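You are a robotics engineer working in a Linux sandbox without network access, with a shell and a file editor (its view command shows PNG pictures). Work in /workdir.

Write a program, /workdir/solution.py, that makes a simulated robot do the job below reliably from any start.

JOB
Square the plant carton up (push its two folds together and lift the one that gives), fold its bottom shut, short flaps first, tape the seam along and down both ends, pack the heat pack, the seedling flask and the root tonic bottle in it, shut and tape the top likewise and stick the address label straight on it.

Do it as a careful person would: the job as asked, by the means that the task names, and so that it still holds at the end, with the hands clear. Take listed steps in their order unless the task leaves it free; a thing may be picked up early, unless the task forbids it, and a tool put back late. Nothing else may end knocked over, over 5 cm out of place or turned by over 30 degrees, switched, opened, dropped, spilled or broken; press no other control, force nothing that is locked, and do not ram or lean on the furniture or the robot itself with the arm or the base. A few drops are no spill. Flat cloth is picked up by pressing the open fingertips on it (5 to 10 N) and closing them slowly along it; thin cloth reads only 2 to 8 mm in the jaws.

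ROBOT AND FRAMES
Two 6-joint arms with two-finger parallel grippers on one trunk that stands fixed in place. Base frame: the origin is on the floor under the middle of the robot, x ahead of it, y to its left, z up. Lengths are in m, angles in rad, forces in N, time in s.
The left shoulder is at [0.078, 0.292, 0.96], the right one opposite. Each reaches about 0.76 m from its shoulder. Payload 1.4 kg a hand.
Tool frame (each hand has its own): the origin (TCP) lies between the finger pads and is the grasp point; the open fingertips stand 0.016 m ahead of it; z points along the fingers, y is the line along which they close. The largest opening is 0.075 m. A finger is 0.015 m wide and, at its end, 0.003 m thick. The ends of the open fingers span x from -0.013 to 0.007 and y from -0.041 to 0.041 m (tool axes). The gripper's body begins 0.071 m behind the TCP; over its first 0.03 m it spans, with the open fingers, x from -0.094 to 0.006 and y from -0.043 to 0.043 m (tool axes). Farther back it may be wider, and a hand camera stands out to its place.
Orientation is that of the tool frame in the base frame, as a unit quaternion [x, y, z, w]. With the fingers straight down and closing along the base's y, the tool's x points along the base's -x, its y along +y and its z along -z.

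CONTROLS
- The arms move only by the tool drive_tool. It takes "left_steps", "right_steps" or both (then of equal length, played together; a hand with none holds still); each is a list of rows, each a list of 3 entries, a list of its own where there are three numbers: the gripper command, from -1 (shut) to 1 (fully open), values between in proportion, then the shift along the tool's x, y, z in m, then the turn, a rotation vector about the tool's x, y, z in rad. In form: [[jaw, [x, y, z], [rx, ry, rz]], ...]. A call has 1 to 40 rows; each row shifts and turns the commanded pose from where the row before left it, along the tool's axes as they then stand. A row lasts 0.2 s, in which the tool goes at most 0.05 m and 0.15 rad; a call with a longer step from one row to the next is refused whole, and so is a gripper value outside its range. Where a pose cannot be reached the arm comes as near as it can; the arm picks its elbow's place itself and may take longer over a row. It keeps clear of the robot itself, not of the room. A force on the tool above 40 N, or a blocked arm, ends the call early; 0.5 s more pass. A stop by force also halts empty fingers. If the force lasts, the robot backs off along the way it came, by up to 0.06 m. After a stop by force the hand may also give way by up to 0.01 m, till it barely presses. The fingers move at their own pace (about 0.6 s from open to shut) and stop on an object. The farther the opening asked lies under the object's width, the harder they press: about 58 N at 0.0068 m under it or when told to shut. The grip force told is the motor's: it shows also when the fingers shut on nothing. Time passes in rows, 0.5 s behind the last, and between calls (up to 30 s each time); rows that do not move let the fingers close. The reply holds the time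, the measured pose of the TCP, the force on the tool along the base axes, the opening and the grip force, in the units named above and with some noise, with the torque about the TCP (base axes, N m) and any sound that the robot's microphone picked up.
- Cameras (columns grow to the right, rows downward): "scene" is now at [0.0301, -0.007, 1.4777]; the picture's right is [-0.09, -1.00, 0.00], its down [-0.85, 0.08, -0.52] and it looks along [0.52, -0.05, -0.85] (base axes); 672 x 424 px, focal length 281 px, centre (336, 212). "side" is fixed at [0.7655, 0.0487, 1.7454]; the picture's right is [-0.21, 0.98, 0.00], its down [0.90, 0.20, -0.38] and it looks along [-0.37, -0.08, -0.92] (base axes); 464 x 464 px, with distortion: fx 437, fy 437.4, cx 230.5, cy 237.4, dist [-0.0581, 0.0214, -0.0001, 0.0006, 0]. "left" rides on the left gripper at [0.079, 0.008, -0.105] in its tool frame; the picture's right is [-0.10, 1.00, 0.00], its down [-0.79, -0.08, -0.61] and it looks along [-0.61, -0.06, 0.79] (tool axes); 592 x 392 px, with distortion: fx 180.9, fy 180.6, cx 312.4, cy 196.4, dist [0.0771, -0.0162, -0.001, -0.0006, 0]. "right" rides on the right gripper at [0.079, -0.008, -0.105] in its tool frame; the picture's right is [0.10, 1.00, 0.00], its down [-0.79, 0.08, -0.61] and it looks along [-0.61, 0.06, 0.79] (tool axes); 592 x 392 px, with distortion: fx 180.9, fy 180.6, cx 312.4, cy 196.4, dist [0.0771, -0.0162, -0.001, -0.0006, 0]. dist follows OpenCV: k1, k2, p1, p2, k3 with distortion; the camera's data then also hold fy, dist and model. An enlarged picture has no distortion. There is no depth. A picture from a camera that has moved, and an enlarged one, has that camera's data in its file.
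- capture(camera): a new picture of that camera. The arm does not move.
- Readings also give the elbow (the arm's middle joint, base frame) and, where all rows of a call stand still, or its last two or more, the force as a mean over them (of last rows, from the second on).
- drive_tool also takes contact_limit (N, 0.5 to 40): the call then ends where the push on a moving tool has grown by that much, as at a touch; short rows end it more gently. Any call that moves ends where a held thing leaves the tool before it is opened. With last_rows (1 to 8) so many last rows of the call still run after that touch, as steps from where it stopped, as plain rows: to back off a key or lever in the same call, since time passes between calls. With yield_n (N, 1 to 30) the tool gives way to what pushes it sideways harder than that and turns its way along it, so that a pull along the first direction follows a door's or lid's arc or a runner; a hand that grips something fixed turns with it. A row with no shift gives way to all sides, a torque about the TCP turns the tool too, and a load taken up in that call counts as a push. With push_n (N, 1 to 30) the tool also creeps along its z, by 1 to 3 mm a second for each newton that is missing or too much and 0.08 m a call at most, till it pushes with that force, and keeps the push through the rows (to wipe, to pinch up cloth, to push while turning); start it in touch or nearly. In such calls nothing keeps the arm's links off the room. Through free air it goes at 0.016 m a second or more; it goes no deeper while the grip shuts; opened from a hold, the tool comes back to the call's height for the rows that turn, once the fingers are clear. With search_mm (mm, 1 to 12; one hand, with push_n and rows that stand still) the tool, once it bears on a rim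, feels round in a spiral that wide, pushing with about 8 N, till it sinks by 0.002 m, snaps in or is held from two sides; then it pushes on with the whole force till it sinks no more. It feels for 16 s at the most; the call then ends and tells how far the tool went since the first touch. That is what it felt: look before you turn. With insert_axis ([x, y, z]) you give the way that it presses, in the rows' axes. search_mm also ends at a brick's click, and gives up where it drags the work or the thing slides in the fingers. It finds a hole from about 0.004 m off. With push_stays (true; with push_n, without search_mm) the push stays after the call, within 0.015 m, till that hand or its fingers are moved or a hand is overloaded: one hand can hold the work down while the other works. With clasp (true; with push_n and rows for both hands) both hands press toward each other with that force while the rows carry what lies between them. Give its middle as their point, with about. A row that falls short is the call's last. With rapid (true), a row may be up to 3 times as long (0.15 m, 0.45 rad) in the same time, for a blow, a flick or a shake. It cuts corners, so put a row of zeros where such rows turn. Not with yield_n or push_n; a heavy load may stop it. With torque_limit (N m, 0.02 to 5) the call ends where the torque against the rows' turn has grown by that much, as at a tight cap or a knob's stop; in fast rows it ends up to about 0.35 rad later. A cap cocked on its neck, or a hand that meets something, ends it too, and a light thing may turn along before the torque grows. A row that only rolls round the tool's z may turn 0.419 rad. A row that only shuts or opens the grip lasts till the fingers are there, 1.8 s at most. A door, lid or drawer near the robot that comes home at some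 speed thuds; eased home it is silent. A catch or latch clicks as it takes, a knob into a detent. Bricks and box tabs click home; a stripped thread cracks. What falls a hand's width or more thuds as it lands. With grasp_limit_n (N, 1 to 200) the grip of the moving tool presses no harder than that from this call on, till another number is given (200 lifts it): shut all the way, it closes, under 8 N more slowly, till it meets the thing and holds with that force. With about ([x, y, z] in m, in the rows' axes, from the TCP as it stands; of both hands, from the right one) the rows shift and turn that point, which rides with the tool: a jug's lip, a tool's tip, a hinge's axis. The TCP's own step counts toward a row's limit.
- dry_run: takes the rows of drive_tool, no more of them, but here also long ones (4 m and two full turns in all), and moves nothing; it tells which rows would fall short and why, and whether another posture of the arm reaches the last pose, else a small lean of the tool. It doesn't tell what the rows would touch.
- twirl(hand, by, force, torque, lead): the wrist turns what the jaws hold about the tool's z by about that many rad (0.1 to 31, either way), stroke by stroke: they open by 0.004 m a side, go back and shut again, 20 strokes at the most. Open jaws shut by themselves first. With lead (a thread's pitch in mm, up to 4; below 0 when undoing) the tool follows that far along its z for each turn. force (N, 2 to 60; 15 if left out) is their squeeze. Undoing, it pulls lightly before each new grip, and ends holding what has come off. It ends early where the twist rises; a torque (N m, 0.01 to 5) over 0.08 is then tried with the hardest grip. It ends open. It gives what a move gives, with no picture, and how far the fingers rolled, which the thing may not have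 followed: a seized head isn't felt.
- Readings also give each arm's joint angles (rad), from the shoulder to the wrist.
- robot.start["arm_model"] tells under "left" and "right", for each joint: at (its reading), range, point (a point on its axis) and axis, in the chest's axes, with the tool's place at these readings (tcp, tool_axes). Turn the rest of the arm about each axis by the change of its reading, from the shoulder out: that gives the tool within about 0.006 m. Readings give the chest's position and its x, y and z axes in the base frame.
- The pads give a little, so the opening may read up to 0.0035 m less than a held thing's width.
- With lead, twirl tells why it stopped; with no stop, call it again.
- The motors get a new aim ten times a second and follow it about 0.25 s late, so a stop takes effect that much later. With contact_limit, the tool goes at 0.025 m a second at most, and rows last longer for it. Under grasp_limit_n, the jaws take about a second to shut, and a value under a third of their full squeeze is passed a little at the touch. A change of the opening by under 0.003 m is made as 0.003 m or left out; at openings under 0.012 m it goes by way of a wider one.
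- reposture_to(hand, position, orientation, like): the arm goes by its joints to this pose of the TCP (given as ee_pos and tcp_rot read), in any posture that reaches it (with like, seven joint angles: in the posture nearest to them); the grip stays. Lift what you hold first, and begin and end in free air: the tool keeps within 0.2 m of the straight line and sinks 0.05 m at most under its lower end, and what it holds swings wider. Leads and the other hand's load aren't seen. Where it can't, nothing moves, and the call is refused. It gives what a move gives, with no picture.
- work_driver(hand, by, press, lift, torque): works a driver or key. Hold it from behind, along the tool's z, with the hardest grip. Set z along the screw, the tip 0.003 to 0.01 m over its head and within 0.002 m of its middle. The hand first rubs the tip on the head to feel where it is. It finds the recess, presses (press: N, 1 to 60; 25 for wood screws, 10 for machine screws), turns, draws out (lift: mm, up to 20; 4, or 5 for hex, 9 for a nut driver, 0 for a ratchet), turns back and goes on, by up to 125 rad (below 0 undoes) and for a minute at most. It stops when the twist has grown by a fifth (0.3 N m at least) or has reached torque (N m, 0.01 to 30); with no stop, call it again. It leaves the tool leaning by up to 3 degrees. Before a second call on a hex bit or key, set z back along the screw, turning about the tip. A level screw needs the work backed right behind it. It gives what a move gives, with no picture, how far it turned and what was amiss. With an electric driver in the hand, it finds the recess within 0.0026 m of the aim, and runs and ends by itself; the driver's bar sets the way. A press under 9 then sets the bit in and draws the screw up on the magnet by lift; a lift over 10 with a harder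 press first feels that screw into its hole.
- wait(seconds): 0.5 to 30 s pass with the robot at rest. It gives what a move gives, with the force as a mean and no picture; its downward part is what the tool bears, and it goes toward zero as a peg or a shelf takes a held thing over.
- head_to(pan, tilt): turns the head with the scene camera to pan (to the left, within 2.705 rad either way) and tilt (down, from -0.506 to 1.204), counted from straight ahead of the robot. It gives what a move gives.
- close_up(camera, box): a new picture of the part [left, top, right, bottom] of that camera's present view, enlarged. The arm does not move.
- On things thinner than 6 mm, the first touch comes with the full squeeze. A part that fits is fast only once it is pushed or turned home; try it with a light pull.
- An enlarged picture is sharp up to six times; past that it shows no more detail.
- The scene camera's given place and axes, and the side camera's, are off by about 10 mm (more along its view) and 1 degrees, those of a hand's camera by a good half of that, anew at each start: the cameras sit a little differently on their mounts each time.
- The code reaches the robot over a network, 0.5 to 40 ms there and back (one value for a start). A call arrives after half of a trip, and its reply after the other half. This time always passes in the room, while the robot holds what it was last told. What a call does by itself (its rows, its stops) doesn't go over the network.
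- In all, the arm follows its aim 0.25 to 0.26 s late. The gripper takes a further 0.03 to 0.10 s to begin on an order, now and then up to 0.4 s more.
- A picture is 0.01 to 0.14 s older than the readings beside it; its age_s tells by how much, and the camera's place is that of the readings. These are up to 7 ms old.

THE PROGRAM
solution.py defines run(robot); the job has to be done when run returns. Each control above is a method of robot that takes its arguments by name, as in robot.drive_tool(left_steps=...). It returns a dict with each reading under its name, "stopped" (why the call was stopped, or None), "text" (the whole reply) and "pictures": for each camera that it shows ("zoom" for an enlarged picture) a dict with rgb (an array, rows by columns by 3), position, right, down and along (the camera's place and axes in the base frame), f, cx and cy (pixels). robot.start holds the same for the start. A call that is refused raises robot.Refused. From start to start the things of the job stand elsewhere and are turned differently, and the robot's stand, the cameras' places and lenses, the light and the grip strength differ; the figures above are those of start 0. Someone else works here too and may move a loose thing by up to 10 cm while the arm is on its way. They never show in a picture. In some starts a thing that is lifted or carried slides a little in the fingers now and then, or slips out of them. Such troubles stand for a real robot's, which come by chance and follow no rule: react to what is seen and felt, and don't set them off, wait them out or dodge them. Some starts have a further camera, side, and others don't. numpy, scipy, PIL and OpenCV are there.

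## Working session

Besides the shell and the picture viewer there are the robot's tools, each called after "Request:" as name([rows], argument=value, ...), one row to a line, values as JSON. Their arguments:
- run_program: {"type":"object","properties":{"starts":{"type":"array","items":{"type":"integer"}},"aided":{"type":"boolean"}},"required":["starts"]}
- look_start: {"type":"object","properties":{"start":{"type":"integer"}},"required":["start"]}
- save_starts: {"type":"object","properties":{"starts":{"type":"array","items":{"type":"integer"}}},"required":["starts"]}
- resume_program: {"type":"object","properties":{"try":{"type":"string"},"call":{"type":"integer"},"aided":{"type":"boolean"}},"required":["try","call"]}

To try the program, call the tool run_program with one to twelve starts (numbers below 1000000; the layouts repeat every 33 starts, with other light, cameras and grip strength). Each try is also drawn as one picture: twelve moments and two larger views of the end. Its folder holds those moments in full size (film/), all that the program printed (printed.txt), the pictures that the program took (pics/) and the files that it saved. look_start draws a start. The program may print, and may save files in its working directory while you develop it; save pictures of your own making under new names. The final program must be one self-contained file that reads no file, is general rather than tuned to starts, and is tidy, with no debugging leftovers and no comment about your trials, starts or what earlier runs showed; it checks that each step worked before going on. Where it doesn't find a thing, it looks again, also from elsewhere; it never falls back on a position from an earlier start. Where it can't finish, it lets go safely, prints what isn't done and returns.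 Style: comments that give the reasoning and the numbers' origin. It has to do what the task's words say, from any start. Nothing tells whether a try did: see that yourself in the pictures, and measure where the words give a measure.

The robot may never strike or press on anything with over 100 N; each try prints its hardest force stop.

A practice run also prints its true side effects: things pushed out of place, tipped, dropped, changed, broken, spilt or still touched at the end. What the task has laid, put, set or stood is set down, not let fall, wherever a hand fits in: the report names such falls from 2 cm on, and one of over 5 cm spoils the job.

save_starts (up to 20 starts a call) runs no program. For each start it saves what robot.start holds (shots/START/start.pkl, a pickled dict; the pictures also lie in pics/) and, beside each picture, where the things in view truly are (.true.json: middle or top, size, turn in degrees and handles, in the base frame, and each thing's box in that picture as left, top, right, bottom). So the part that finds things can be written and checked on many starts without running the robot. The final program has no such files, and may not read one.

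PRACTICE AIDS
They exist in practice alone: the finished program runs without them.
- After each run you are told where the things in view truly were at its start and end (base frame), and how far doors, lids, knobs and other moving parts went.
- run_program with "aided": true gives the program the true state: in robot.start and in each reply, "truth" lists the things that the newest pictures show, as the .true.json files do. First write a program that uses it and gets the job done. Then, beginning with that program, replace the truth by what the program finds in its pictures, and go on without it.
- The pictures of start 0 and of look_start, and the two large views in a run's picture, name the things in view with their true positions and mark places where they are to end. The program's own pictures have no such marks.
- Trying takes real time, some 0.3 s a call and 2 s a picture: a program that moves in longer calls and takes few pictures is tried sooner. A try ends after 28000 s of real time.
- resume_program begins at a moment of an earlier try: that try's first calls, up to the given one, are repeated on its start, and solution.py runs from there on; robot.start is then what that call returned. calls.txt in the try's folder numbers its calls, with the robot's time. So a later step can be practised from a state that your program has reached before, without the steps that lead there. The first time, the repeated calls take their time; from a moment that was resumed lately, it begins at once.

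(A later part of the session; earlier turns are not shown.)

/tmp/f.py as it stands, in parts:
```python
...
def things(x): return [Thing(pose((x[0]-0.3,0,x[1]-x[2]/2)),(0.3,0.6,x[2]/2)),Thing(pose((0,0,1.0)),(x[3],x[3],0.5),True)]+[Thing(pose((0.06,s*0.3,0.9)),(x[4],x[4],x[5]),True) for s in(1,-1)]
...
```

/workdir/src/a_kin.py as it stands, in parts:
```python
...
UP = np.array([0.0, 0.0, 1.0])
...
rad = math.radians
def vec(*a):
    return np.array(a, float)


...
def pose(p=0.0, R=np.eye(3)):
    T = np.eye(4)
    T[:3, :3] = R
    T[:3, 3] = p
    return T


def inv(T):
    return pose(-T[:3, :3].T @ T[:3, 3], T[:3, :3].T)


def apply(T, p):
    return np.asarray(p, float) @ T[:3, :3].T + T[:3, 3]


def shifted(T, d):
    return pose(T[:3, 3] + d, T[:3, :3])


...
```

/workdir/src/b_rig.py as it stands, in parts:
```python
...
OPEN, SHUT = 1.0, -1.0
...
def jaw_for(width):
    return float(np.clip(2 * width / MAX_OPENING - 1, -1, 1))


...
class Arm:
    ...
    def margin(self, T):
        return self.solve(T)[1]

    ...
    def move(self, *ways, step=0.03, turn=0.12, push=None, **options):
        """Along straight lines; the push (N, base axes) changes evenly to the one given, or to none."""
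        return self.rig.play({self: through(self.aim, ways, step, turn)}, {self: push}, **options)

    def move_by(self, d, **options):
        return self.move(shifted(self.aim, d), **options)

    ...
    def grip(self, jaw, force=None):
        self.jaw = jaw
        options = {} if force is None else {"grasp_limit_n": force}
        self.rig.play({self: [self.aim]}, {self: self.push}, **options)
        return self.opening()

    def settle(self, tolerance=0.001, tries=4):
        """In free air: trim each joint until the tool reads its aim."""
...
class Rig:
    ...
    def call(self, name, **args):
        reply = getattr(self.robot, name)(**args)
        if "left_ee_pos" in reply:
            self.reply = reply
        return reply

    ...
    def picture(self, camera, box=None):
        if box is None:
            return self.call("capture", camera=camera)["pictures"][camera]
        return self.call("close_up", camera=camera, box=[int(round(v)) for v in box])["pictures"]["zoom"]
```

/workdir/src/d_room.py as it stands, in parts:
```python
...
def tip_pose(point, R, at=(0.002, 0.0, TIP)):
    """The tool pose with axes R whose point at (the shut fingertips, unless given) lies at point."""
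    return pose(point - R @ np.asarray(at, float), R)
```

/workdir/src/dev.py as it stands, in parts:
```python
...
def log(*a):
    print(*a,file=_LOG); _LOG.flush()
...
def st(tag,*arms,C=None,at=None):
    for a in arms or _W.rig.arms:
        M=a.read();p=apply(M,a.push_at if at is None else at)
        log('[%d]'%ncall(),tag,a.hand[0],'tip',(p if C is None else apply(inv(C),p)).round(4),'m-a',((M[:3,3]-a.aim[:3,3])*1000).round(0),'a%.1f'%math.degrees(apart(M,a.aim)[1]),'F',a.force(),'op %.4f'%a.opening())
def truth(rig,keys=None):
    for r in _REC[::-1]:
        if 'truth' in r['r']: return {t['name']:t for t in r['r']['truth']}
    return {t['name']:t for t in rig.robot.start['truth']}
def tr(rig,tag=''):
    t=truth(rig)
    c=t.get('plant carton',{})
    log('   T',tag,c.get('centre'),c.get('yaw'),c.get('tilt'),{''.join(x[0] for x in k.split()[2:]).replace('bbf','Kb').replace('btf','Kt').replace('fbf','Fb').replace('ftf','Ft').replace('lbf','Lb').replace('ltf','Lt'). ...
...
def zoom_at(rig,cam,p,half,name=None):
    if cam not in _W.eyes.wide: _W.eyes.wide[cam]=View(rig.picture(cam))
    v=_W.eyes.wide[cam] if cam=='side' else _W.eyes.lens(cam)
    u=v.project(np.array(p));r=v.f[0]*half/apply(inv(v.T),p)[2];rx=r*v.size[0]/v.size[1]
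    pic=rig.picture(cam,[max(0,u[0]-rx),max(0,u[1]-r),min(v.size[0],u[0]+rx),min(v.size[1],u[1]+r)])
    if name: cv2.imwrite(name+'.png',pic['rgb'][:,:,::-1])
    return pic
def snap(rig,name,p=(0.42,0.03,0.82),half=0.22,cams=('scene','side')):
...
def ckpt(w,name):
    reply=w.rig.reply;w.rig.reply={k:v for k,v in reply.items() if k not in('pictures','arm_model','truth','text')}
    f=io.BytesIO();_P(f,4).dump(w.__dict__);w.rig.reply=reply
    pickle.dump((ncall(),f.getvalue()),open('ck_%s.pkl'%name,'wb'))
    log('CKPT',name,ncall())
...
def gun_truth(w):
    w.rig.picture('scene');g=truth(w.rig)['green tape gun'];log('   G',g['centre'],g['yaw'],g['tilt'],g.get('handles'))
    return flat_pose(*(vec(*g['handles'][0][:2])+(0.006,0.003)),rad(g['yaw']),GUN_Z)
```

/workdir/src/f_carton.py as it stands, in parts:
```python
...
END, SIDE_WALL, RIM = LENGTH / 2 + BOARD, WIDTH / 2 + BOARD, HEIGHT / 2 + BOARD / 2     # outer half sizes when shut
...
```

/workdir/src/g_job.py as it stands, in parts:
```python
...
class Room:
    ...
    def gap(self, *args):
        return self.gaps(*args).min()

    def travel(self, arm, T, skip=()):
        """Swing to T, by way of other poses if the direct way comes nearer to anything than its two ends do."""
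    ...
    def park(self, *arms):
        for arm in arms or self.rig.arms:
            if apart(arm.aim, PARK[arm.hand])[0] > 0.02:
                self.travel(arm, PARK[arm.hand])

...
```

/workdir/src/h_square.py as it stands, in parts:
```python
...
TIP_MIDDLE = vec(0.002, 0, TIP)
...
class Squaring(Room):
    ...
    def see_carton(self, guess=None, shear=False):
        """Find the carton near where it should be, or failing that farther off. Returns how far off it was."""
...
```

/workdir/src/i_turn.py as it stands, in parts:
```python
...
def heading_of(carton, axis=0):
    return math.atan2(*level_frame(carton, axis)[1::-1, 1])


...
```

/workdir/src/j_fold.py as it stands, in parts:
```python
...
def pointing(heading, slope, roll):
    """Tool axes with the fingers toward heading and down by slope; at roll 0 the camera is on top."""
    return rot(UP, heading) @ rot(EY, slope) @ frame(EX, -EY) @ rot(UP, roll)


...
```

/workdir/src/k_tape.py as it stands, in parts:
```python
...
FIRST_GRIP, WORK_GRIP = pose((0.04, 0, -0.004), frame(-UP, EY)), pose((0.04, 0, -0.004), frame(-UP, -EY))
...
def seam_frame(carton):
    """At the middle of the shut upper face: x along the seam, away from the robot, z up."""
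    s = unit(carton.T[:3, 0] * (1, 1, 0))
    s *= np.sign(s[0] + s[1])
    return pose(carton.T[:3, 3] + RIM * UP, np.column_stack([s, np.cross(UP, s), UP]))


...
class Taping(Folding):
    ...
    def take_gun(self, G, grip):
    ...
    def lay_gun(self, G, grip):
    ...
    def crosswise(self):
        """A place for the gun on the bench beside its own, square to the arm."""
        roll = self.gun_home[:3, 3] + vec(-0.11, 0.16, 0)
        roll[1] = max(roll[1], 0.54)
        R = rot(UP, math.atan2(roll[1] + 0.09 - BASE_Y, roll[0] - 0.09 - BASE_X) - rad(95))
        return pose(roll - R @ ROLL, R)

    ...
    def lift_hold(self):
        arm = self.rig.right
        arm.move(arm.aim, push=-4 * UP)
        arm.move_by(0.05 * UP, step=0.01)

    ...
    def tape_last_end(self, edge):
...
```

```bash
cd /workdir; cat > exp/e49.py <<'EOF'
def main(w):
    rig=w.rig;L,R=rig.arms;S=w.seam
    def D(tag):
        rig.picture('scene');tr(rig,tag)
    e=w.edge
    w.tape_last_end(e+2*END);D('last');ckpt(w,'cut')
    w.lift_hold();w.park(R);w.travel(L,shifted(L.aim,vec(-0.1,0.2,0.03)));log(rig.reply.get('heard'))
    rig.call('wait',seconds=5);D('end');ckpt(w,'taped');snap(rig,'end',p=(0.46,0,0.82),half=0.15)
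    G=w.gun_home
    w.lay_gun(w.crosswise(),WORK_GRIP);G=w.crosswise() if 'MOCK' in globals() else gun_truth(w)
    w.take_gun(G,FIRST_GRIP);w.lay_gun(w.gun_home,FIRST_GRIP);w.park();w.see_carton();ckpt(w,'home')
    snap(rig,'label',p=w.things['label'].T[:3,3],half=0.09)
    T=pose(apply(S,(0.2,0.05,0.05)),pointing(rad(-20),rad(60),math.pi))
    for k in range(3):
        try: w.travel(L,T);snap(rig,'far',cams=('left',));break
        except Failed as e: log(e);T=shifted(T,(-0.03,0.02,0.02))
EOF
./mockrun exp/e49.py 78 top | tail -5; ./mk exp/e49.py 78 top; ls runs/078*/ | head -30
```

```text
steer [ 0.129 -0.055 -0.908  0.     0.   ] [ 0.129 -0.    -0.055] None
steer [ 0.149 -0.045 -0.733  0.     0.   ] [ 0.149 -0.    -0.045] None
steer [ 0.154  0.06  -0.436  0.     0.   ] [ 0.154 -0.     0.06 ] None
gun 0.0
WARN lay_gun:77 left gun -0.022; take_gun:56 left gun -0.014; take_gun:58 left gun -0.027; take_gun:60 left gun -0.027 rows 357
resume try runs/078_start17 call 665
calls.txt
ck_cut.pkl
ck_home.pkl
ck_taped.pkl
ck_top.pkl
film
film.png
log.txt
pics
printed.txt
rec.pkl
s_689_end.png
s_717_label.png
s_719_far.png
solution.py
```

Request:
resume_program(try="runs/078_start17", call=665, aided=true)

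```text
start 17: the program ran to its end; ended at 1187 s after 57 calls; force stops 0; side effects: none; picture: runs/079_start17/film.png
truly, at the start (base frame, m): plant carton middle [0.467, 0.049, 0.742], turned -86.0 degrees; heat pack middle [0.593, 0.217, 0.751], turned 60.0 degrees; plant carton inside top [0.418, 0.046, 0.818], turned -86.0 degrees; seedling flask middle [0.442, 0.234, 0.779], turned 173.0 degrees; root tonic bottle middle [0.711, 0.214, 0.781], turned 143.0 degrees; address label middle [0.585, -0.263, 0.815], turned -128.0 degrees; plant carton back bottom flap middle [0.383, -0.106, 0.751], turned to 0.0 degrees (shut 90.0, open 0.0); plant carton front bottom flap middle [0.374, 0.044, 0.742], turned to 0.0 degrees (shut 90.0, open 0.0); plant carton left bottom flap middle [0.375, 0.079, 0.748], turned to 0.0 degrees (shut 90.0, open 0.0); plant carton back wall middle [0.477, -0.1, 0.751], turned to 178.0 degrees (shut 90.0, open 0.0); plant carton left wall middle [0.465, 0.085, 0.748], turned to 2.0 degrees (shut 90.0, open 0.0); plant carton back top flap middle [0.57, -0.094, 0.751], turned to 0.0 degrees (shut 90.0, open 0.0); plant carton front top flap middle [0.561, 0.055, 0.742], turned to 0.0 degrees (shut 90.0, open 0.0); plant carton left top flap middle [0.555, 0.09, 0.748], turned to 0.0 degrees (shut 90.0, open 0.0); green tape gun middle [0.517, 0.37, 0.769], turned 1.0 degrees
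truly, at the end (base frame, m): plant carton middle [0.495, -0.052, 0.797], turned -148.0 degrees; address label middle [0.585, -0.263, 0.815], turned -128.0 degrees; plant carton left top flap middle [0.516, 0.051, 0.847], turned to 93.3 degrees (shut 90.0, open 0.0); plant carton left wall middle [0.548, 0.072, 0.797], turned to 88.7 degrees (shut 90.0, open 0.0); plant carton back top flap middle [0.431, 0.045, 0.853], turned to 90.5 degrees (shut 90.0, open 0.0); plant carton front top flap middle [0.475, -0.019, 0.853], turned to 90.5 degrees (shut 90.0, open 0.0); plant carton back wall middle [0.411, 0.077, 0.797], turned to 91.3 degrees (shut 90.0, open 0.0); green tape gun middle [0.528, 0.368, 0.769], turned 2.0 degrees; plant carton right top flap middle [0.39, -0.026, 0.846], turned to 94.7 degrees (shut 90.0, open 0.0); carton leaflet middle [0.818, -0.078, 0.873], turned -90.0 degrees; plant carton right wall middle [0.358, -0.046, 0.797], turned to 88.7 degrees (shut 90.0, open 0.0); pot deck middle [0.518, -0.595, 0.754], turned -2.0 degrees; parts block middle [0.408, -0.82, 0.748], turned -90.0 degrees; level float middle [0.408, -0.863, 0.789], turned -90.0 degrees
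truly, parts that move: plant carton back bottom flap turns from 90 (shut) to 0 (open) degrees: 0 at the start, 0 to 0 on the way, 0 at the end; plant carton front bottom flap turns from 90 (shut) to 0 (open) degrees: 0 at the start, 0 to 0 on the way, 0 at the end; plant carton left bottom flap turns from 90 (shut) to 0 (open) degrees: 0 at the start, 0 to 0 on the way, 0 at the end; plant carton back wall turns from 90 (shut) to 0 (open) degrees: 178 at the start, 91.3 to 178 on the way, 91.3 at the end; plant carton left wall turns from 90 (shut) to 0 (open) degrees: 2 at the start, 2 to 88.7 on the way, 88.7 at the end; plant carton back top flap turns from 90 (shut) to 0 (open) degrees: 0 at the start, 0 to 90.5 on the way, 90.5 at the end; plant carton front top flap turns from 90 (shut) to 0 (open) degrees: 0 at the start, 0 to 90.5 on the way, 90.5 at the end; plant carton left top flap turns from 90 (shut) to 0 (open) degrees: 0 at the start, 0 to 93.3 on the way, 93.3 at the end
```

```bash
cd /workdir; R=$(./last); ./lg 150; ./mont 2 800 $R/s_*.png
```

```text
[666] steer [ 0.103   0.012  -0.9076  0.55   -8.    ] [ 0.1023 -0.0011  0.0041] rip
[667] steer [ 0.103   0.012  -0.9076  0.55   -2.5   ] [0.1044 0.     0.0066] None
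[668] steer [ 0.107   0.0066 -0.9076  0.55   -2.5   ] [ 0.1099 -0.0013  0.0053] None
[669] steer [ 0.111   0.0066 -0.9076  0.55   -2.5   ] [ 0.1189 -0.0005  0.0032] None
[670] steer [ 0.115   0.0066 -0.9076  0.55   -2.5   ] [ 0.1233  0.0002 -0.0013] None
[671] steer [ 0.119   0.0066 -0.9076  0.55   -2.5   ] [ 0.1258 -0.0005 -0.0025] None
[672] steer [ 0.129  -0.012  -0.9076 -1.     -0.55  ] [ 0.1288 -0.002  -0.0123] None
[673] steer [ 0.129  -0.012  -0.9076 -3.     -0.55  ] [ 0.1257 -0.0021 -0.0116] None
[674] steer [ 0.1257 -0.012  -0.9076 -5.7    -0.55  ] [ 0.1231 -0.002  -0.0159] rip
[675] steer [ 0.1257 -0.035  -0.9076 -5.7    -0.55  ] [ 0.1225  0.0012 -0.0343] rip
[676] steer [ 0.1257 -0.055  -0.9076 -5.7    -0.55  ] [ 0.1223  0.0001 -0.0558] rip
[677] steer [ 0.1257 -0.055  -0.9076  0.      0.    ] [ 0.1266 -0.0008 -0.0551] None
[678] steer [ 0.1457 -0.045  -0.733   0.      0.    ] [ 0.1465  0.0029 -0.0533] None
[679] steer [ 0.1507  0.06   -0.4363  0.      0.    ] [0.1513 0.0026 0.0505] snap
   T last [0.495, -0.052, 0.797] -148.0 90 {'Kt': 90.5,  'Ft': 90.5, 'Lt': 93.3,  'Rt': 94.7, }
CKPT cut 680
None
   T end [0.495, -0.052, 0.797] -148.0 90 {'Kt': 90.5,  'Ft': 90.5, 'Lt': 93.3, }
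CKPT taped 686
   G [0.277, 0.551, 0.769] -32.0 0 [[0.189, 0.586, 0.769]]
[708] gun 0.0218
[718] carton False [0.4606 0.015  0.7973] 89.99470929910474 fill 0.976 off 0.0025
CKPT home 718
```

View /tmp/a.png

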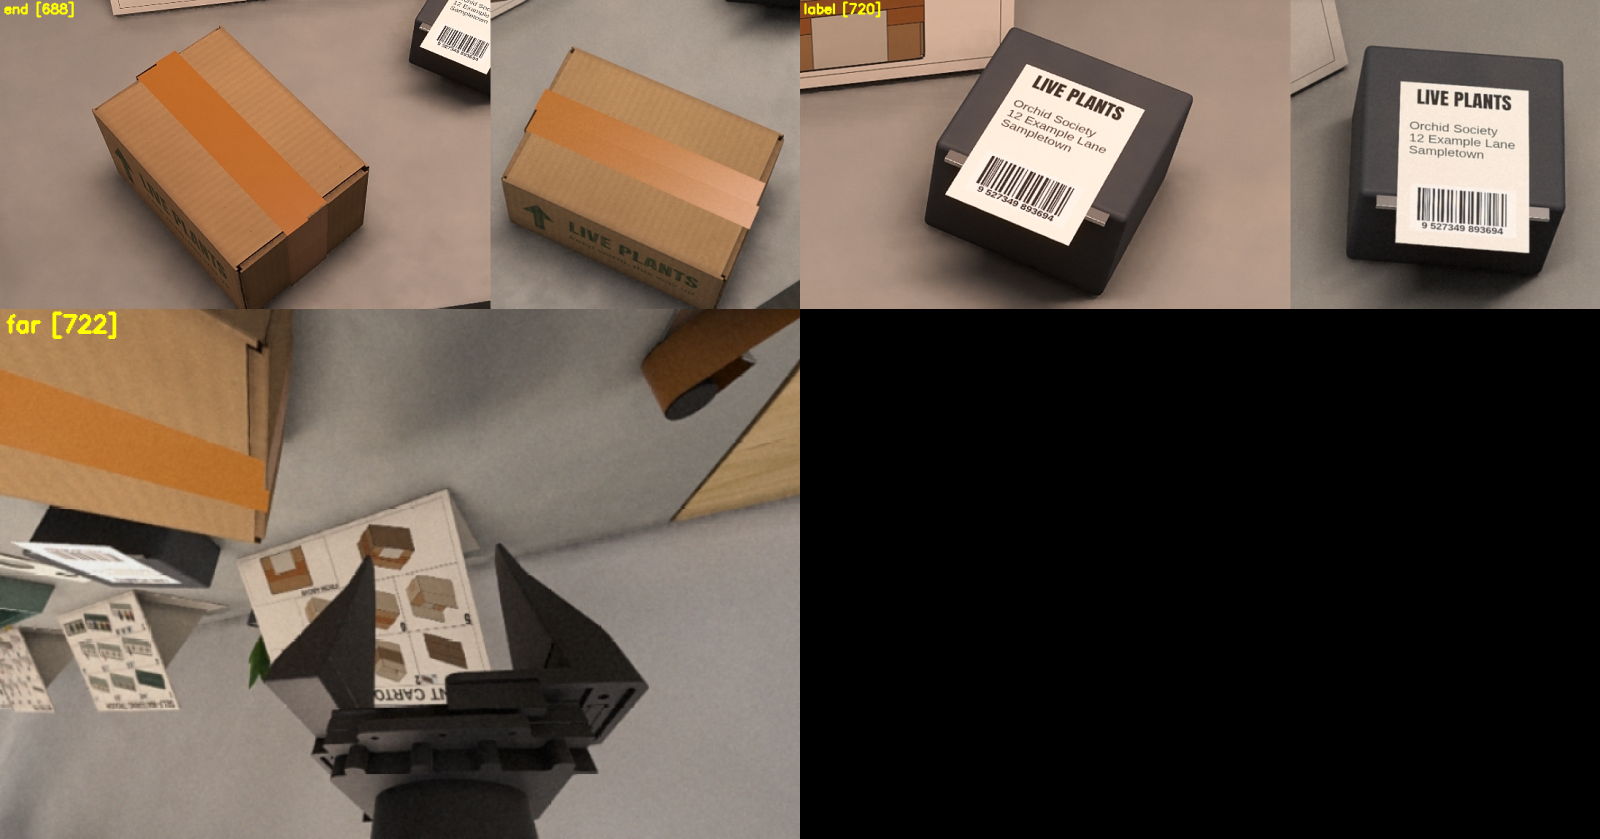

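```bash
cd /workdir; sed -n 1,75p src/j_fold.py; cat tools.py | head -70
```

```text
# ---------------------------------------------------------- folding the flaps

SHORT_FLAPS, LONG_FLAPS = (RIGHT, LEFT), (FRONT, BACK)


def with_flaps(carton, flaps, angle):
    """The carton with these of its upper flaps folded in by angle."""
    other = copy.copy(carton)
    other.flaps = {end: f.copy() for end, f in carton.flaps.items()}
    other.flaps[carton.upper_end()][list(flaps)] = angle
    return other


def slid(carton, xy, heading, count):
    """The standing carton on its way to xy and this heading, the first state left out."""
    shift, turn = np.asarray(xy) - carton.T[:2, 3], wrap(2 * (heading - heading_of(carton))) / 2
    return [carton.changed(s * shift, s * turn) for s in np.arange(1, count + 1) / count]


def flap_frame(carton, flap):
    """At the middle of an upper flap's crease: x toward the middle of the carton, z up."""
    hinges = apply(carton.T, carton.hinges())
    a, b = hinges[flap], hinges[(flap + 1) % 4]
    inward = unit(np.cross(b - a, UP))
    inward *= np.sign(inward @ (carton.T[:3, 3] - a))
    return pose((a + b) / 2 - BOARD / 2 * inward + (HEIGHT / 2 - BOARD * (flap % 2)) * UP,
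                np.column_stack([inward, np.cross(UP, inward), UP]))


def pointing(heading, slope, roll):
    """Tool axes with the fingers toward heading and down by slope; at roll 0 the camera is on top."""
    return rot(UP, heading) @ rot(EY, slope) @ frame(EX, -EY) @ rot(UP, roll)


def flap_grips(depth, flap):
    """Tool poses in a flap's frame that pinch it this far under its edge, the fingers coming from above or from one end."""
    return [pose((0, -side * along, FLAP - depth), pointing(side * math.pi / 2, rad(slope), roll))
            for along, slopes in ((0, (60, 45, 80)), (0.05, (60, 45, 80, 30)), (0.095, (45, 30, 22, 15)))
            for slope in slopes for side in (-1, 1) for roll in (math.pi, 0) if along < 0.06 or flap in LONG_FLAPS]


def creasing_pose(hand, carton, lean, inward, up):
    """Fingers down astride a short wall, their middle this far inward and up from its rim; the hand leans back by lean."""
    s = SIDE[hand]
    return level_frame(carton) @ tip_pose(vec(-0.015, s * (END - BOARD / 2 - inward), HEIGHT / 2 - BOARD + up),
                                          rot(EY, -lean) @ rot(EX, -s * rad(8)) @ frame(-UP, EY))


class Folding(Turning):
    """The flaps are worked so that the forces cancel, for the light carton slides or tips under a newton."""

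    def plan_pinch(self, flap, states, depth):
        """The room, the arm and its poses for holding this flap through these states of the carton, the last upright."""
        end, crease = states[-1].upper_end(), inv(states[-1].T) @ flap_frame(states[-1], flap)
        frames = [c.T @ crease @ pose(R=rot(EY, c.flaps[end][flap])) for c in states]
        ways, best = [[F @ grip for F in frames] for grip in flap_grips(depth, flap)], (-1.0,)
        free = self.carton_room(states[2::2]) + 0.005
        for arm in self.rig.arms:
            i, room = self.best_ways({arm: [[way[0] @ pose((0, 0, -0.03))] + way[::4] for way in ways]},
                                     states[:1] + states[::4], {arm: BOARD}, pinched=(flap, end))
            note("pinch", flap, arm.hand, i, room)
            best = max(best, (min(room, free), arm, ways[i]), key=lambda b: b[0])
        return best

    def pinch_flap(self, arm, T):
        arm.jaw, arm.push_at = jaw_for(0.04), np.zeros(3)
        self.park(self.other(arm))
        self.travel(arm, T @ pose((0, 0, -0.05)))
        arm.move(T)
        arm.settle(0.002)
        note("pinch", arm.grip(jaw_for(0.0015), 10), self.rig.reply[arm.hand + "_gripper_force"])

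    def leave_flap(self, arm, carton, opening=0.04):
import json,glob,pickle,os,sys
for f in sorted(glob.glob('/workdir/src/[a-d]_*.py'))+sorted(glob.glob('/workdir/src/[e-y]_*.py')): exec(compile(open(f).read(),f,'exec'))
np.set_printoptions(precision=4,suppress=True,linewidth=170)
def lastrun(k=1): return sorted(glob.glob('/workdir/runs/*'),key=lambda s:int(s.split('/')[-1].split('_')[0]))[-k]
def rundir(n): return glob.glob('/workdir/runs/%03d_*'%n)[0]
def loadpic(f):
    d=json.load(open(f[:-4]+'.json')); d['rgb']=cv2.imread(f)[:,:,::-1].copy(); return d
def save(im,f='/tmp/a.png'): cv2.imwrite(f,im[:,:,::-1] if im.ndim==3 else im)
def ortho(v,x0,x1,y0,y1,z,res=0.0005,grid=0.05):
    xs=np.arange(x1,x0,-res);ys=np.arange(y1,y0,-res)
    P=np.stack(np.broadcast_arrays(xs[:,None],ys[None,:],z),-1)
    im=v.sample(v.rgb,P)
    if grid:
        for x in np.arange(math.ceil(x0/grid)*grid,x1,grid):
            r=int(round((x1-x)/res));cv2.line(im,(0,r),(im.shape[1],r),(0,255,255),1) if 0 else im.__setitem__((slice(r,r+1),slice(None,None,6)),(0,255,255));cv2.putText(im,'%.2f'%x,(0,r-2),0,0.4,(255,255,0),1)
        for y in np.arange(math.ceil(y0/grid)*grid,y1,grid):
            c=int(round((y1-y)/res));im[::6,c:c+1]=(0,255,255);cv2.putText(im,'%.2f'%y,(c+2,12),0,0.4,(255,255,0),1)
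    return im
def note(*a): print(*a)
def rundir(n,start=None): return glob.glob('/workdir/runs/%03d_start%s'%(n,'*' if start is None else start))[0]
def recpics(R):
    """records of a run with their pictures attached"""
    rec=pickle.load(open(R+'/rec.pkl','rb'));fs=sorted((f for f in glob.glob(R+'/pics/*.png') if not os.path.basename(f).startswith('000')),key=lambda f:int(os.path.basename(f).split('_')[0]))
    rs=[r for r in rec if r['pics']];fs=fs[len(fs)-len(rs):]
    for r,f in zip(rs,fs): r['file']=f
    return rs
def mpose(r,h): return pose(r['last'][h+'_ee_pos'],Rotation.from_quat(r['last'][h+'_tcp_rot']).as_matrix())
def truth0(start):
    th={}
    for f in glob.glob(f'/workdir/shots/{start}/pics/*.true.json'):
        for t in json.load(open(f))['things']: th[t['name']]=t
    return th
def true_flat(start):
    t=truth0(start)['plant carton inside'];yaw=rad(t['yaw']+90)
    return vec(*apply(flat_pose(*t['top'][:2],yaw),(0.0495,-0.075,0))[:2],yaw)

class _W: pass
def loadck(n,name,start=None):
    import io
    N0,b=pickle.load(open(rundir(n,start)+'/ck_%s.pkl'%name,'rb'));w=Job.__new__(Job) if 'Job' in globals() else _W()
    class U(pickle.Unpickler):
        def persistent_load(self,k): return None if k in('robot','img') else globals()[k[2:]]
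    w.__dict__.update(U(io.BytesIO(b)).load());return w
def recview(w,r):
    """calibrated View of a recorded picture"""
    w.rig.reply=r['last'];return w.eyes.placed(r['args']['camera'],loadpic(r['file']))
def planeview(v,M,a0,a1,b0,b1,z,res=0.00025,grid=0.01,lab=2):
    a=np.arange(a0,a1,res);b=np.arange(b0,b1,res)
    P=np.stack(np.broadcast_arrays(a[None,:],b[:,None],z),-1)
    im=v.sample(v.rgb,apply(M,P));k=int(round(grid/res))
    for i in range(0,len(a),k):
        im[::4,i]=(0,255,255)
        if i%(k*lab)==0: cv2.putText(im,'%d'%round(a[i]*1000),(i,10),0,0.35,(255,255,0))
    for i in range(0,len(b),k):
        im[i,::4]=(0,255,255)
        if i%(k*lab)==0: cv2.putText(im,'%d'%round(b[i]*1000),(0,i),0,0.35,(255,255,0))
    return im
def things0(start):
    t=truth0(start);out={}
    for k in ('heat pack','seedling flask','root tonic bottle','label feeder','address label','green tape gun'):
        if k in t: out[k]=Thing(flat_pose(*t[k]['centre'][:2],rad(t[k]['yaw']),t[k]['centre'][2]),np.array(t[k]['size'])/2,k[0] in 'sr')
    return out
def job0(start):
    w=Job.__new__(Job);names={'heat pack':'heat pack','seedling flask':'flask','root tonic bottle':'bottle','label feeder':'feeder','address label':'label','green tape gun':'gun'}
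    w.things={names[k]:t for k,t in things0(start).items()}
    l=w.things['label'];w.things['feeder']=Thing(pose(l.T[:3,3]*(1,1,0)+(0,0,0.7775),l.T[:3,:3])@pose((0,0.026,0)),(0.06,0.059,0.0375))
    return w
def offline(n,name,start=None):
    w=loadck(n,name,start);return w,w.rig.left,w.rig.right
```

```bash
cd /workdir; grep -n "TIP_MIDDLE" src/*.py | head -3; cat > exp/e50.py <<'EOF'
def main(w):
    rig=w.rig;L,R=rig.arms
    w.park()
    if 'MOCK' not in globals():
        zoom_at(rig,'scene',(0.77,-0.17,0.79),0.07,'s_000_leaf')
    l=w.things.pop('label')
    best=(-1,)
    for sl in (10,15,20,25,30):
        for roll in (90,-90):
            T=l.T@tip_pose(vec(0,-0.057+0.014,0),pointing(rad(90),rad(sl),rad(roll)),TIP_MIDDLE)
            g=min(w.gap(R,P,('arm',),0.02) for P in (T,T@pose((0,0,-0.03))))
            log(sl,roll,R.margin(T),g)
            if g>best[0]+0.002: best=(g,T)
    T=best[1];R.jaw=jaw_for(0.03);R.push_at=TIP_MIDDLE
    back=-l.T[:3,1]
    w.travel(R,shifted(T,0.04*back));R.settle();st('pre',R)
    snap(rig,'pre',p=l.T[:3,3],half=0.10,cams=('scene','side','right'))
    R.move(T,step=0.008);R.settle();st('at',R);ckpt(w,'at')
    log(R.grip(SHUT,10));st('shut',R)
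    snap(rig,'shut',p=l.T[:3,3],half=0.10,cams=('scene','side','right'))
    for k in range(2):
        R.move_by(0.01*UP+0.01*back,step=0.005);st('up',R);log(rig.reply.get('heard'))
    snap(rig,'up',p=l.T[:3,3],half=0.10,cams=('scene','side','right'))
    for k in range(3):
        R.move_by(0.025*UP+0.01*back,step=0.008);st('up',R);log(rig.reply.get('heard'))
    snap(rig,'up2',p=l.T[:3,3]+0.05*UP,half=0.12,cams=('scene','side','right'));ckpt(w,'held')
    log(truth(rig).get('address label'))
EOF
./mockrun exp/e50.py 79 home | tail -22; ./mk exp/e50.py 79 home
```

```text
src/h_square.py:10:TIP_MIDDLE = vec(0.002, 0, TIP)
src/h_square.py:93:            arm.jaw, arm.push_at = SHUT, TIP_MIDDLE
src/h_square.py:150:        left.push_at, right.push_at = UPPER_EDGE, TIP_MIDDLE
10 90 0.3994089575987454 -0.04463449188131089
10 -90 0.23391678046701778 -0.01739876531376566
15 90 0.44538034991627895 -0.033914546810790924
15 -90 0.10625638830974857 -0.013977241999761882
20 90 0.5029295413808426 -0.018099858291319753
20 -90 0.0023114076853977053 -0.009689271267674205
25 90 0.5685297891868174 -0.0023621310126997475
25 -90 -0.07918976631248267 -0.019667716323175755
30 90 0.6395670636103976 0.009999999999999986
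30 -90 -0.1412872973217704 -0.026777761682028934
0.0
None
None
None
None
None

WARN  rows 70
resume try runs/079_start17 call 718Traceback (most recent call last):
  File "/workdir/./mockrun", line 12, in <module>
    try: main(w)
         ~~~~^^^
  File "<string>", line 27, in main
NameError: name 'truth' is not defined. Did you mean: 'truth0'?
```

Request:
resume_program(try="runs/079_start17", call=718, aided=true)

```text
start 17: the program ran to its end; ended at 1204 s after 29 calls; force stops 0; side effects: mo label is still touched; picture: runs/080_start17/film.png
truly, at the start (base frame, m): plant carton middle [0.467, 0.049, 0.742], turned -86.0 degrees; heat pack middle [0.593, 0.217, 0.751], turned 60.0 degrees; plant carton inside top [0.418, 0.046, 0.818], turned -86.0 degrees; seedling flask middle [0.442, 0.234, 0.779], turned 173.0 degrees; root tonic bottle middle [0.711, 0.214, 0.781], turned 143.0 degrees; address label middle [0.585, -0.263, 0.815], turned -128.0 degrees; plant carton back bottom flap middle [0.383, -0.106, 0.751], turned to 0.0 degrees (shut 90.0, open 0.0); plant carton front bottom flap middle [0.374, 0.044, 0.742], turned to 0.0 degrees (shut 90.0, open 0.0); plant carton left bottom flap middle [0.375, 0.079, 0.748], turned to 0.0 degrees (shut 90.0, open 0.0); plant carton back wall middle [0.477, -0.1, 0.751], turned to 178.0 degrees (shut 90.0, open 0.0); plant carton left wall middle [0.465, 0.085, 0.748], turned to 2.0 degrees (shut 90.0, open 0.0); plant carton back top flap middle [0.57, -0.094, 0.751], turned to 0.0 degrees (shut 90.0, open 0.0); plant carton front top flap middle [0.561, 0.055, 0.742], turned to 0.0 degrees (shut 90.0, open 0.0); plant carton left top flap middle [0.555, 0.09, 0.748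], turned to 0.0 degrees (shut 90.0, open 0.0); green tape gun middle [0.517, 0.37, 0.769], turned 1.0 degrees
truly, at the end (base frame, m): plant carton middle [0.495, -0.052, 0.797], turned -148.0 degrees; address label middle [0.536, -0.227, 0.876], turned -127.0 degrees; plant carton front top flap middle [0.475, -0.019, 0.853], turned to 90.5 degrees (shut 90.0, open 0.0); label feeder middle [0.605, -0.279, 0.777], turned -128.0 degrees; plant carton right top flap middle [0.39, -0.026, 0.846], turned to 94.7 degrees (shut 90.0, open 0.0); plant carton right wall middle [0.358, -0.046, 0.797], turned to 88.7 degrees (shut 90.0, open 0.0); plant carton left top flap middle [0.516, 0.051, 0.847], turned to 93.3 degrees (shut 90.0, open 0.0); plant carton back top flap middle [0.431, 0.045, 0.853], turned to 90.5 degrees (shut 90.0, open 0.0); plant carton right bottom flap middle [0.39, -0.026, 0.745], turned to 89.7 degrees (shut 90.0, open 0.0); plant carton left wall middle [0.548, 0.072, 0.797], turned to 88.7 degrees (shut 90.0, open 0.0); plant carton back wall middle [0.411, 0.077, 0.797], turned to 91.3 degrees (shut 90.0, open 0.0); carton leaflet middle [0.818, -0.078, 0.873], turned -90.0 degrees; green tape gun middle [0.528, 0.368, 0.769], turned 2.0 degrees; pot deck middle [0.518, -0.595, 0.754], turned -2.0 degrees
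truly, parts that move: plant carton back bottom flap turns from 90 (shut) to 0 (open) degrees: 0 at the start, 0 to 0 on the way, 0 at the end; plant carton front bottom flap turns from 90 (shut) to 0 (open) degrees: 0 at the start, 0 to 90 on the way, 90 at the end; plant carton left bottom flap turns from 90 (shut) to 0 (open) degrees: 0 at the start, 0 to 0 on the way, 0 at the end; plant carton back wall turns from 90 (shut) to 0 (open) degrees: 178 at the start, 91.3 to 178 on the way, 91.3 at the end; plant carton left wall turns from 90 (shut) to 0 (open) degrees: 2 at the start, 2 to 88.7 on the way, 88.7 at the end; plant carton back top flap turns from 90 (shut) to 0 (open) degrees: 0 at the start, 0 to 90.5 on the way, 90.5 at the end; plant carton front top flap turns from 90 (shut) to 0 (open) degrees: 0 at the start, 0 to 90.5 on the way, 90.5 at the end; plant carton left top flap turns from 90 (shut) to 0 (open) degrees: 0 at the start, 0 to 93.3 on the way, 93.3 at the end
```

```bash
cd /workdir; R=$(./last); ./lg 170 | tail -18; ./mont 1 1400 $R/s_7*.png; cp $R/s_000_leaf.png /tmp/b.png
```

```text
30 -90 -0.1412872973217704 -0.026777761682028934
[724] pre r tip [ 0.5244 -0.2102  0.8135] m-a [-1. -1. -2.] a0.4 F [ 4.   4.5 -2.1] op 0.0299
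[732] at r tip [ 0.5561 -0.2352  0.8137] m-a [-1. -2. -1.] a0.1 F [ 1.9  2.2 -1.2] op 0.0299
CKPT at 732
0.001
[733] shut r tip [ 0.559  -0.2355  0.8246] m-a [ 2. -2.  9.] a2.4 F [2.8 3.  0.7] op 0.0010
[737] up r tip [ 0.5513 -0.2313  0.8274] m-a [ 2. -4.  2.] a1.9 F [ 4.9  0.1 -1.7] op 0.0003
None
[738] up r tip [ 0.5401 -0.2233  0.831 ] m-a [-1. -2. -4.] a1.0 F [ 4.5  2.5 -2.7] op 0.0003
None
[742] up r tip [ 0.5331 -0.216   0.8555] m-a [-0. -1. -5.] a0.5 F [ 1.  -0.6 -3.3] op 0.0003
None
[743] up r tip [ 0.5257 -0.209   0.8815] m-a [ 0. -0. -4.] a0.5 F [ 2.3  0.8 -2.9] op 0.0003
None
[744] up r tip [ 0.5183 -0.2029  0.9062] m-a [ 1. -0. -4.] a0.5 F [ 0.8  0.8 -2.5] op 0.0003
None
CKPT held 747
{'name': 'address label', 'centre': [0.536, -0.227, 0.876], 'size': [0.076, 0.114, 0.0], 'yaw': -127.0, 'tilt': 43, 'foot_top_z': [0.839, 0.912]}
```

View /tmp/a.png

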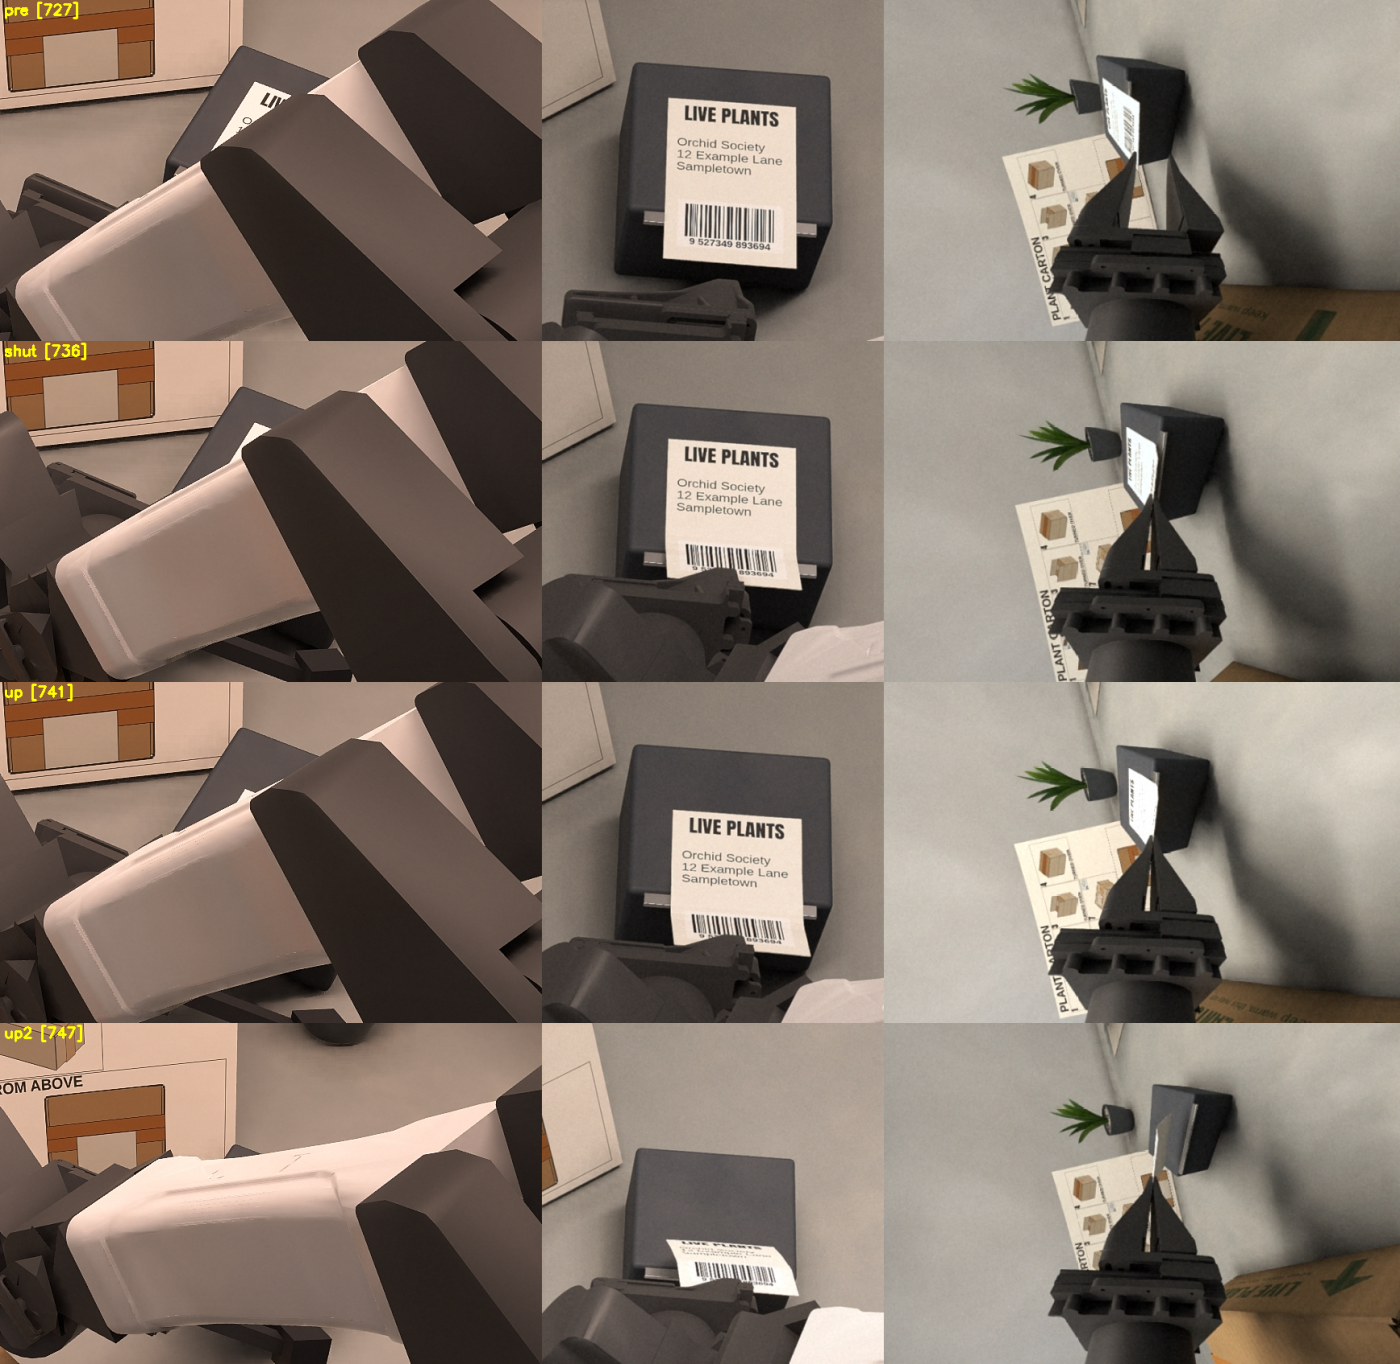

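View /tmp/b.png

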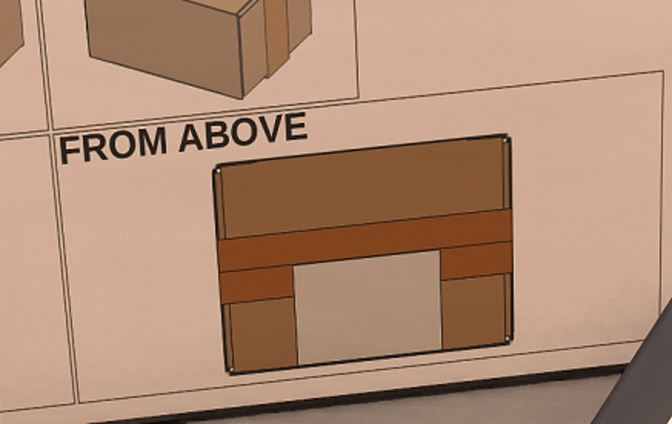

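```bash
cd /workdir
cat > exp/e51.py <<'EOF'
def main(w):
    rig=w.rig;L,R=rig.arms
    S=seam_frame(w.carton)
    def P(x,z,sl,y=0.036): return S@tip_pose(vec(x,y,z),pointing(0,rad(sl),rad(90)),TIP_MIDDLE)
    def D(tag):
        snap(rig,tag,p=apply(S,(-0.01,0.02,0.01)),half=0.11,cams=('scene','side','right'))
        if 'MOCK' not in globals():
            t=truth(rig).get('address label');log('   L',t and (apply(inv(S),vec(*t['centre'])+(0.006,0.003,0)),t['yaw'],t['tilt'],t['foot_top_z']),rig.reply.get('heard'))
    log(math.degrees(heading_of(w.carton)))
    R.move_by(0.06*UP)
    w.travel(R,P(-0.04,0.10,10));R.move(P(-0.04,0.06,10));R.settle();st('hover',R,C=S);D('hover');ckpt(w,'hover')
    for x,z,sl in ((-0.04,0.04,10),(-0.04,0.025,16),(-0.042,0.012,23)):
        R.move(P(x,z,sl),step=0.005);st('down',R,C=S)
    D('down')
    R.move(P(-0.043,0.003,28),step=0.004);R.move(R.aim,push=-2*UP);st('touch',R,C=S);D('touch');ckpt(w,'touch')
    R.move(P(-0.043,0.006,28));R.grip(jaw_for(0.008));st('open',R,C=S)
    R.move(P(-0.075,0.010,28),step=0.005);st('back',R,C=S);D('back')
    R.move(P(-0.12,0.06,28),step=0.01);w.park();D('end');ckpt(w,'laid')
EOF
./mockrun exp/e51.py 80 held | tail -22; ./mk exp/e51.py 80 held
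```

```text
31.718873385392474

WARN  rows 116
resume try runs/080_start17 call 747
```

Request:
resume_program(try="runs/080_start17", call=747, aided=true)

```text
start 17: the program ran to its end; ended at 1229 s after 30 calls; force stops 0; side effects: none; picture: runs/081_start17/film.png
truly, at the start (base frame, m): plant carton middle [0.467, 0.049, 0.742], turned -86.0 degrees; heat pack middle [0.593, 0.217, 0.751], turned 60.0 degrees; plant carton inside top [0.418, 0.046, 0.818], turned -86.0 degrees; seedling flask middle [0.442, 0.234, 0.779], turned 173.0 degrees; root tonic bottle middle [0.711, 0.214, 0.781], turned 143.0 degrees; address label middle [0.585, -0.263, 0.815], turned -128.0 degrees; plant carton back bottom flap middle [0.383, -0.106, 0.751], turned to 0.0 degrees (shut 90.0, open 0.0); plant carton front bottom flap middle [0.374, 0.044, 0.742], turned to 0.0 degrees (shut 90.0, open 0.0); plant carton left bottom flap middle [0.375, 0.079, 0.748], turned to 0.0 degrees (shut 90.0, open 0.0); plant carton back wall middle [0.477, -0.1, 0.751], turned to 178.0 degrees (shut 90.0, open 0.0); plant carton left wall middle [0.465, 0.085, 0.748], turned to 2.0 degrees (shut 90.0, open 0.0); plant carton back top flap middle [0.57, -0.094, 0.751], turned to 0.0 degrees (shut 90.0, open 0.0); plant carton front top flap middle [0.561, 0.055, 0.742], turned to 0.0 degrees (shut 90.0, open 0.0); plant carton left top flap middle [0.555, 0.09, 0.748], turned to 0.0 degrees (shut 90.0, open 0.0); green tape gun middle [0.517, 0.37, 0.769], turned 1.0 degrees
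truly, at the end (base frame, m): plant carton middle [0.495, -0.051, 0.797], turned -148.0 degrees; heat pack middle [0.386, -0.002, 0.758], turned -148.0 degrees; address label middle [0.437, 0.046, 0.855], turned -57.0 degrees; pot deck middle [0.518, -0.595, 0.754], turned -2.0 degrees; parts block middle [0.408, -0.82, 0.748], turned -90.0 degrees; level float middle [0.408, -0.863, 0.789], turned -90.0 degrees; green tape gun middle [0.528, 0.368, 0.769], turned 2.0 degrees
truly, parts that move: plant carton back bottom flap turns from 90 (shut) to 0 (open) degrees: 0 at the start, 0 to 0 on the way, 0 at the end; plant carton front bottom flap turns from 90 (shut) to 0 (open) degrees: 0 at the start, 0 to 0 on the way, 0 at the end; plant carton left bottom flap turns from 90 (shut) to 0 (open) degrees: 0 at the start, 0 to 0 on the way, 0 at the end; plant carton back wall turns from 90 (shut) to 0 (open) degrees: 178 at the start, 91.3 to 178 on the way, 91.3 at the end; plant carton left wall turns from 90 (shut) to 0 (open) degrees: 2 at the start, 2 to 88.7 on the way, 88.7 at the end; plant carton back top flap turns from 90 (shut) to 0 (open) degrees: 0 at the start, 0 to 90.5 on the way, 90.5 at the end; plant carton front top flap turns from 90 (shut) to 0 (open) degrees: 0 at the start, 0 to 90.5 on the way, 90.4 at the end; plant carton left top flap turns from 90 (shut) to 0 (open) degrees: 0 at the start, 0 to 93.3 on the way, 93.3 at the end
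```

```bash
cd /workdir; R=$(./last); ./lg 170 | tail -22; ./mont 1 1300 $R/s_*.png
```

```text
31.718873385392474
[752] hover r tip [-0.0398  0.0357  0.061 ] m-a [ 0. -0.  1.] a0.5 F [-0.9 -2.3  1.9] op 0.0003
   L (array([0.0003, 0.0339, 0.0405]), -58.0, 26, [0.874, 0.916]) None
CKPT hover 755
[756] down r tip [-0.0388  0.0366  0.0418] m-a [1. 1. 2.] a0.4 F [-1.  -2.4  2.6] op 0.0003
[757] down r tip [-0.0391  0.0369  0.0279] m-a [0. 1. 3.] a0.7 F [ 1.1  0.6 -5.5] op 0.0003
[758] down r tip [-0.041   0.0372  0.0144] m-a [0. 2. 2.] a0.8 F [-0.1  0.  -3.5] op 0.0003
   L (array([0.0024, 0.0373, 0.0085]), -57.0, 2, [0.854, 0.872]) None
[763] touch r tip [-0.0399  0.0383  0.0109] m-a [1. 3. 8.] a1.5 F [-1.8  0.5  0. ] op 0.0010
   L (array([0.0046, 0.0371, 0.0075]), -57.0, 1, [0.854, 0.871]) None
CKPT touch 766
[768] open r tip [-0.0386  0.0374  0.0117] m-a [3. 3. 5.] a1.4 F [-0.6  0.4 -3.3] op 0.0088
[769] back r tip [-0.0741  0.0368  0.0098] m-a [ 0.  1. -0.] a0.1 F [ 4.4  3.3 -4.1] op 0.0088
   L (array([0.0029, 0.0382, 0.0005]), -57.0, 1, [0.854, 0.855]) None
   L (array([0.0029, 0.0382, 0.0005]), -57.0, 1, [0.854, 0.855]) None
CKPT laid 777
```

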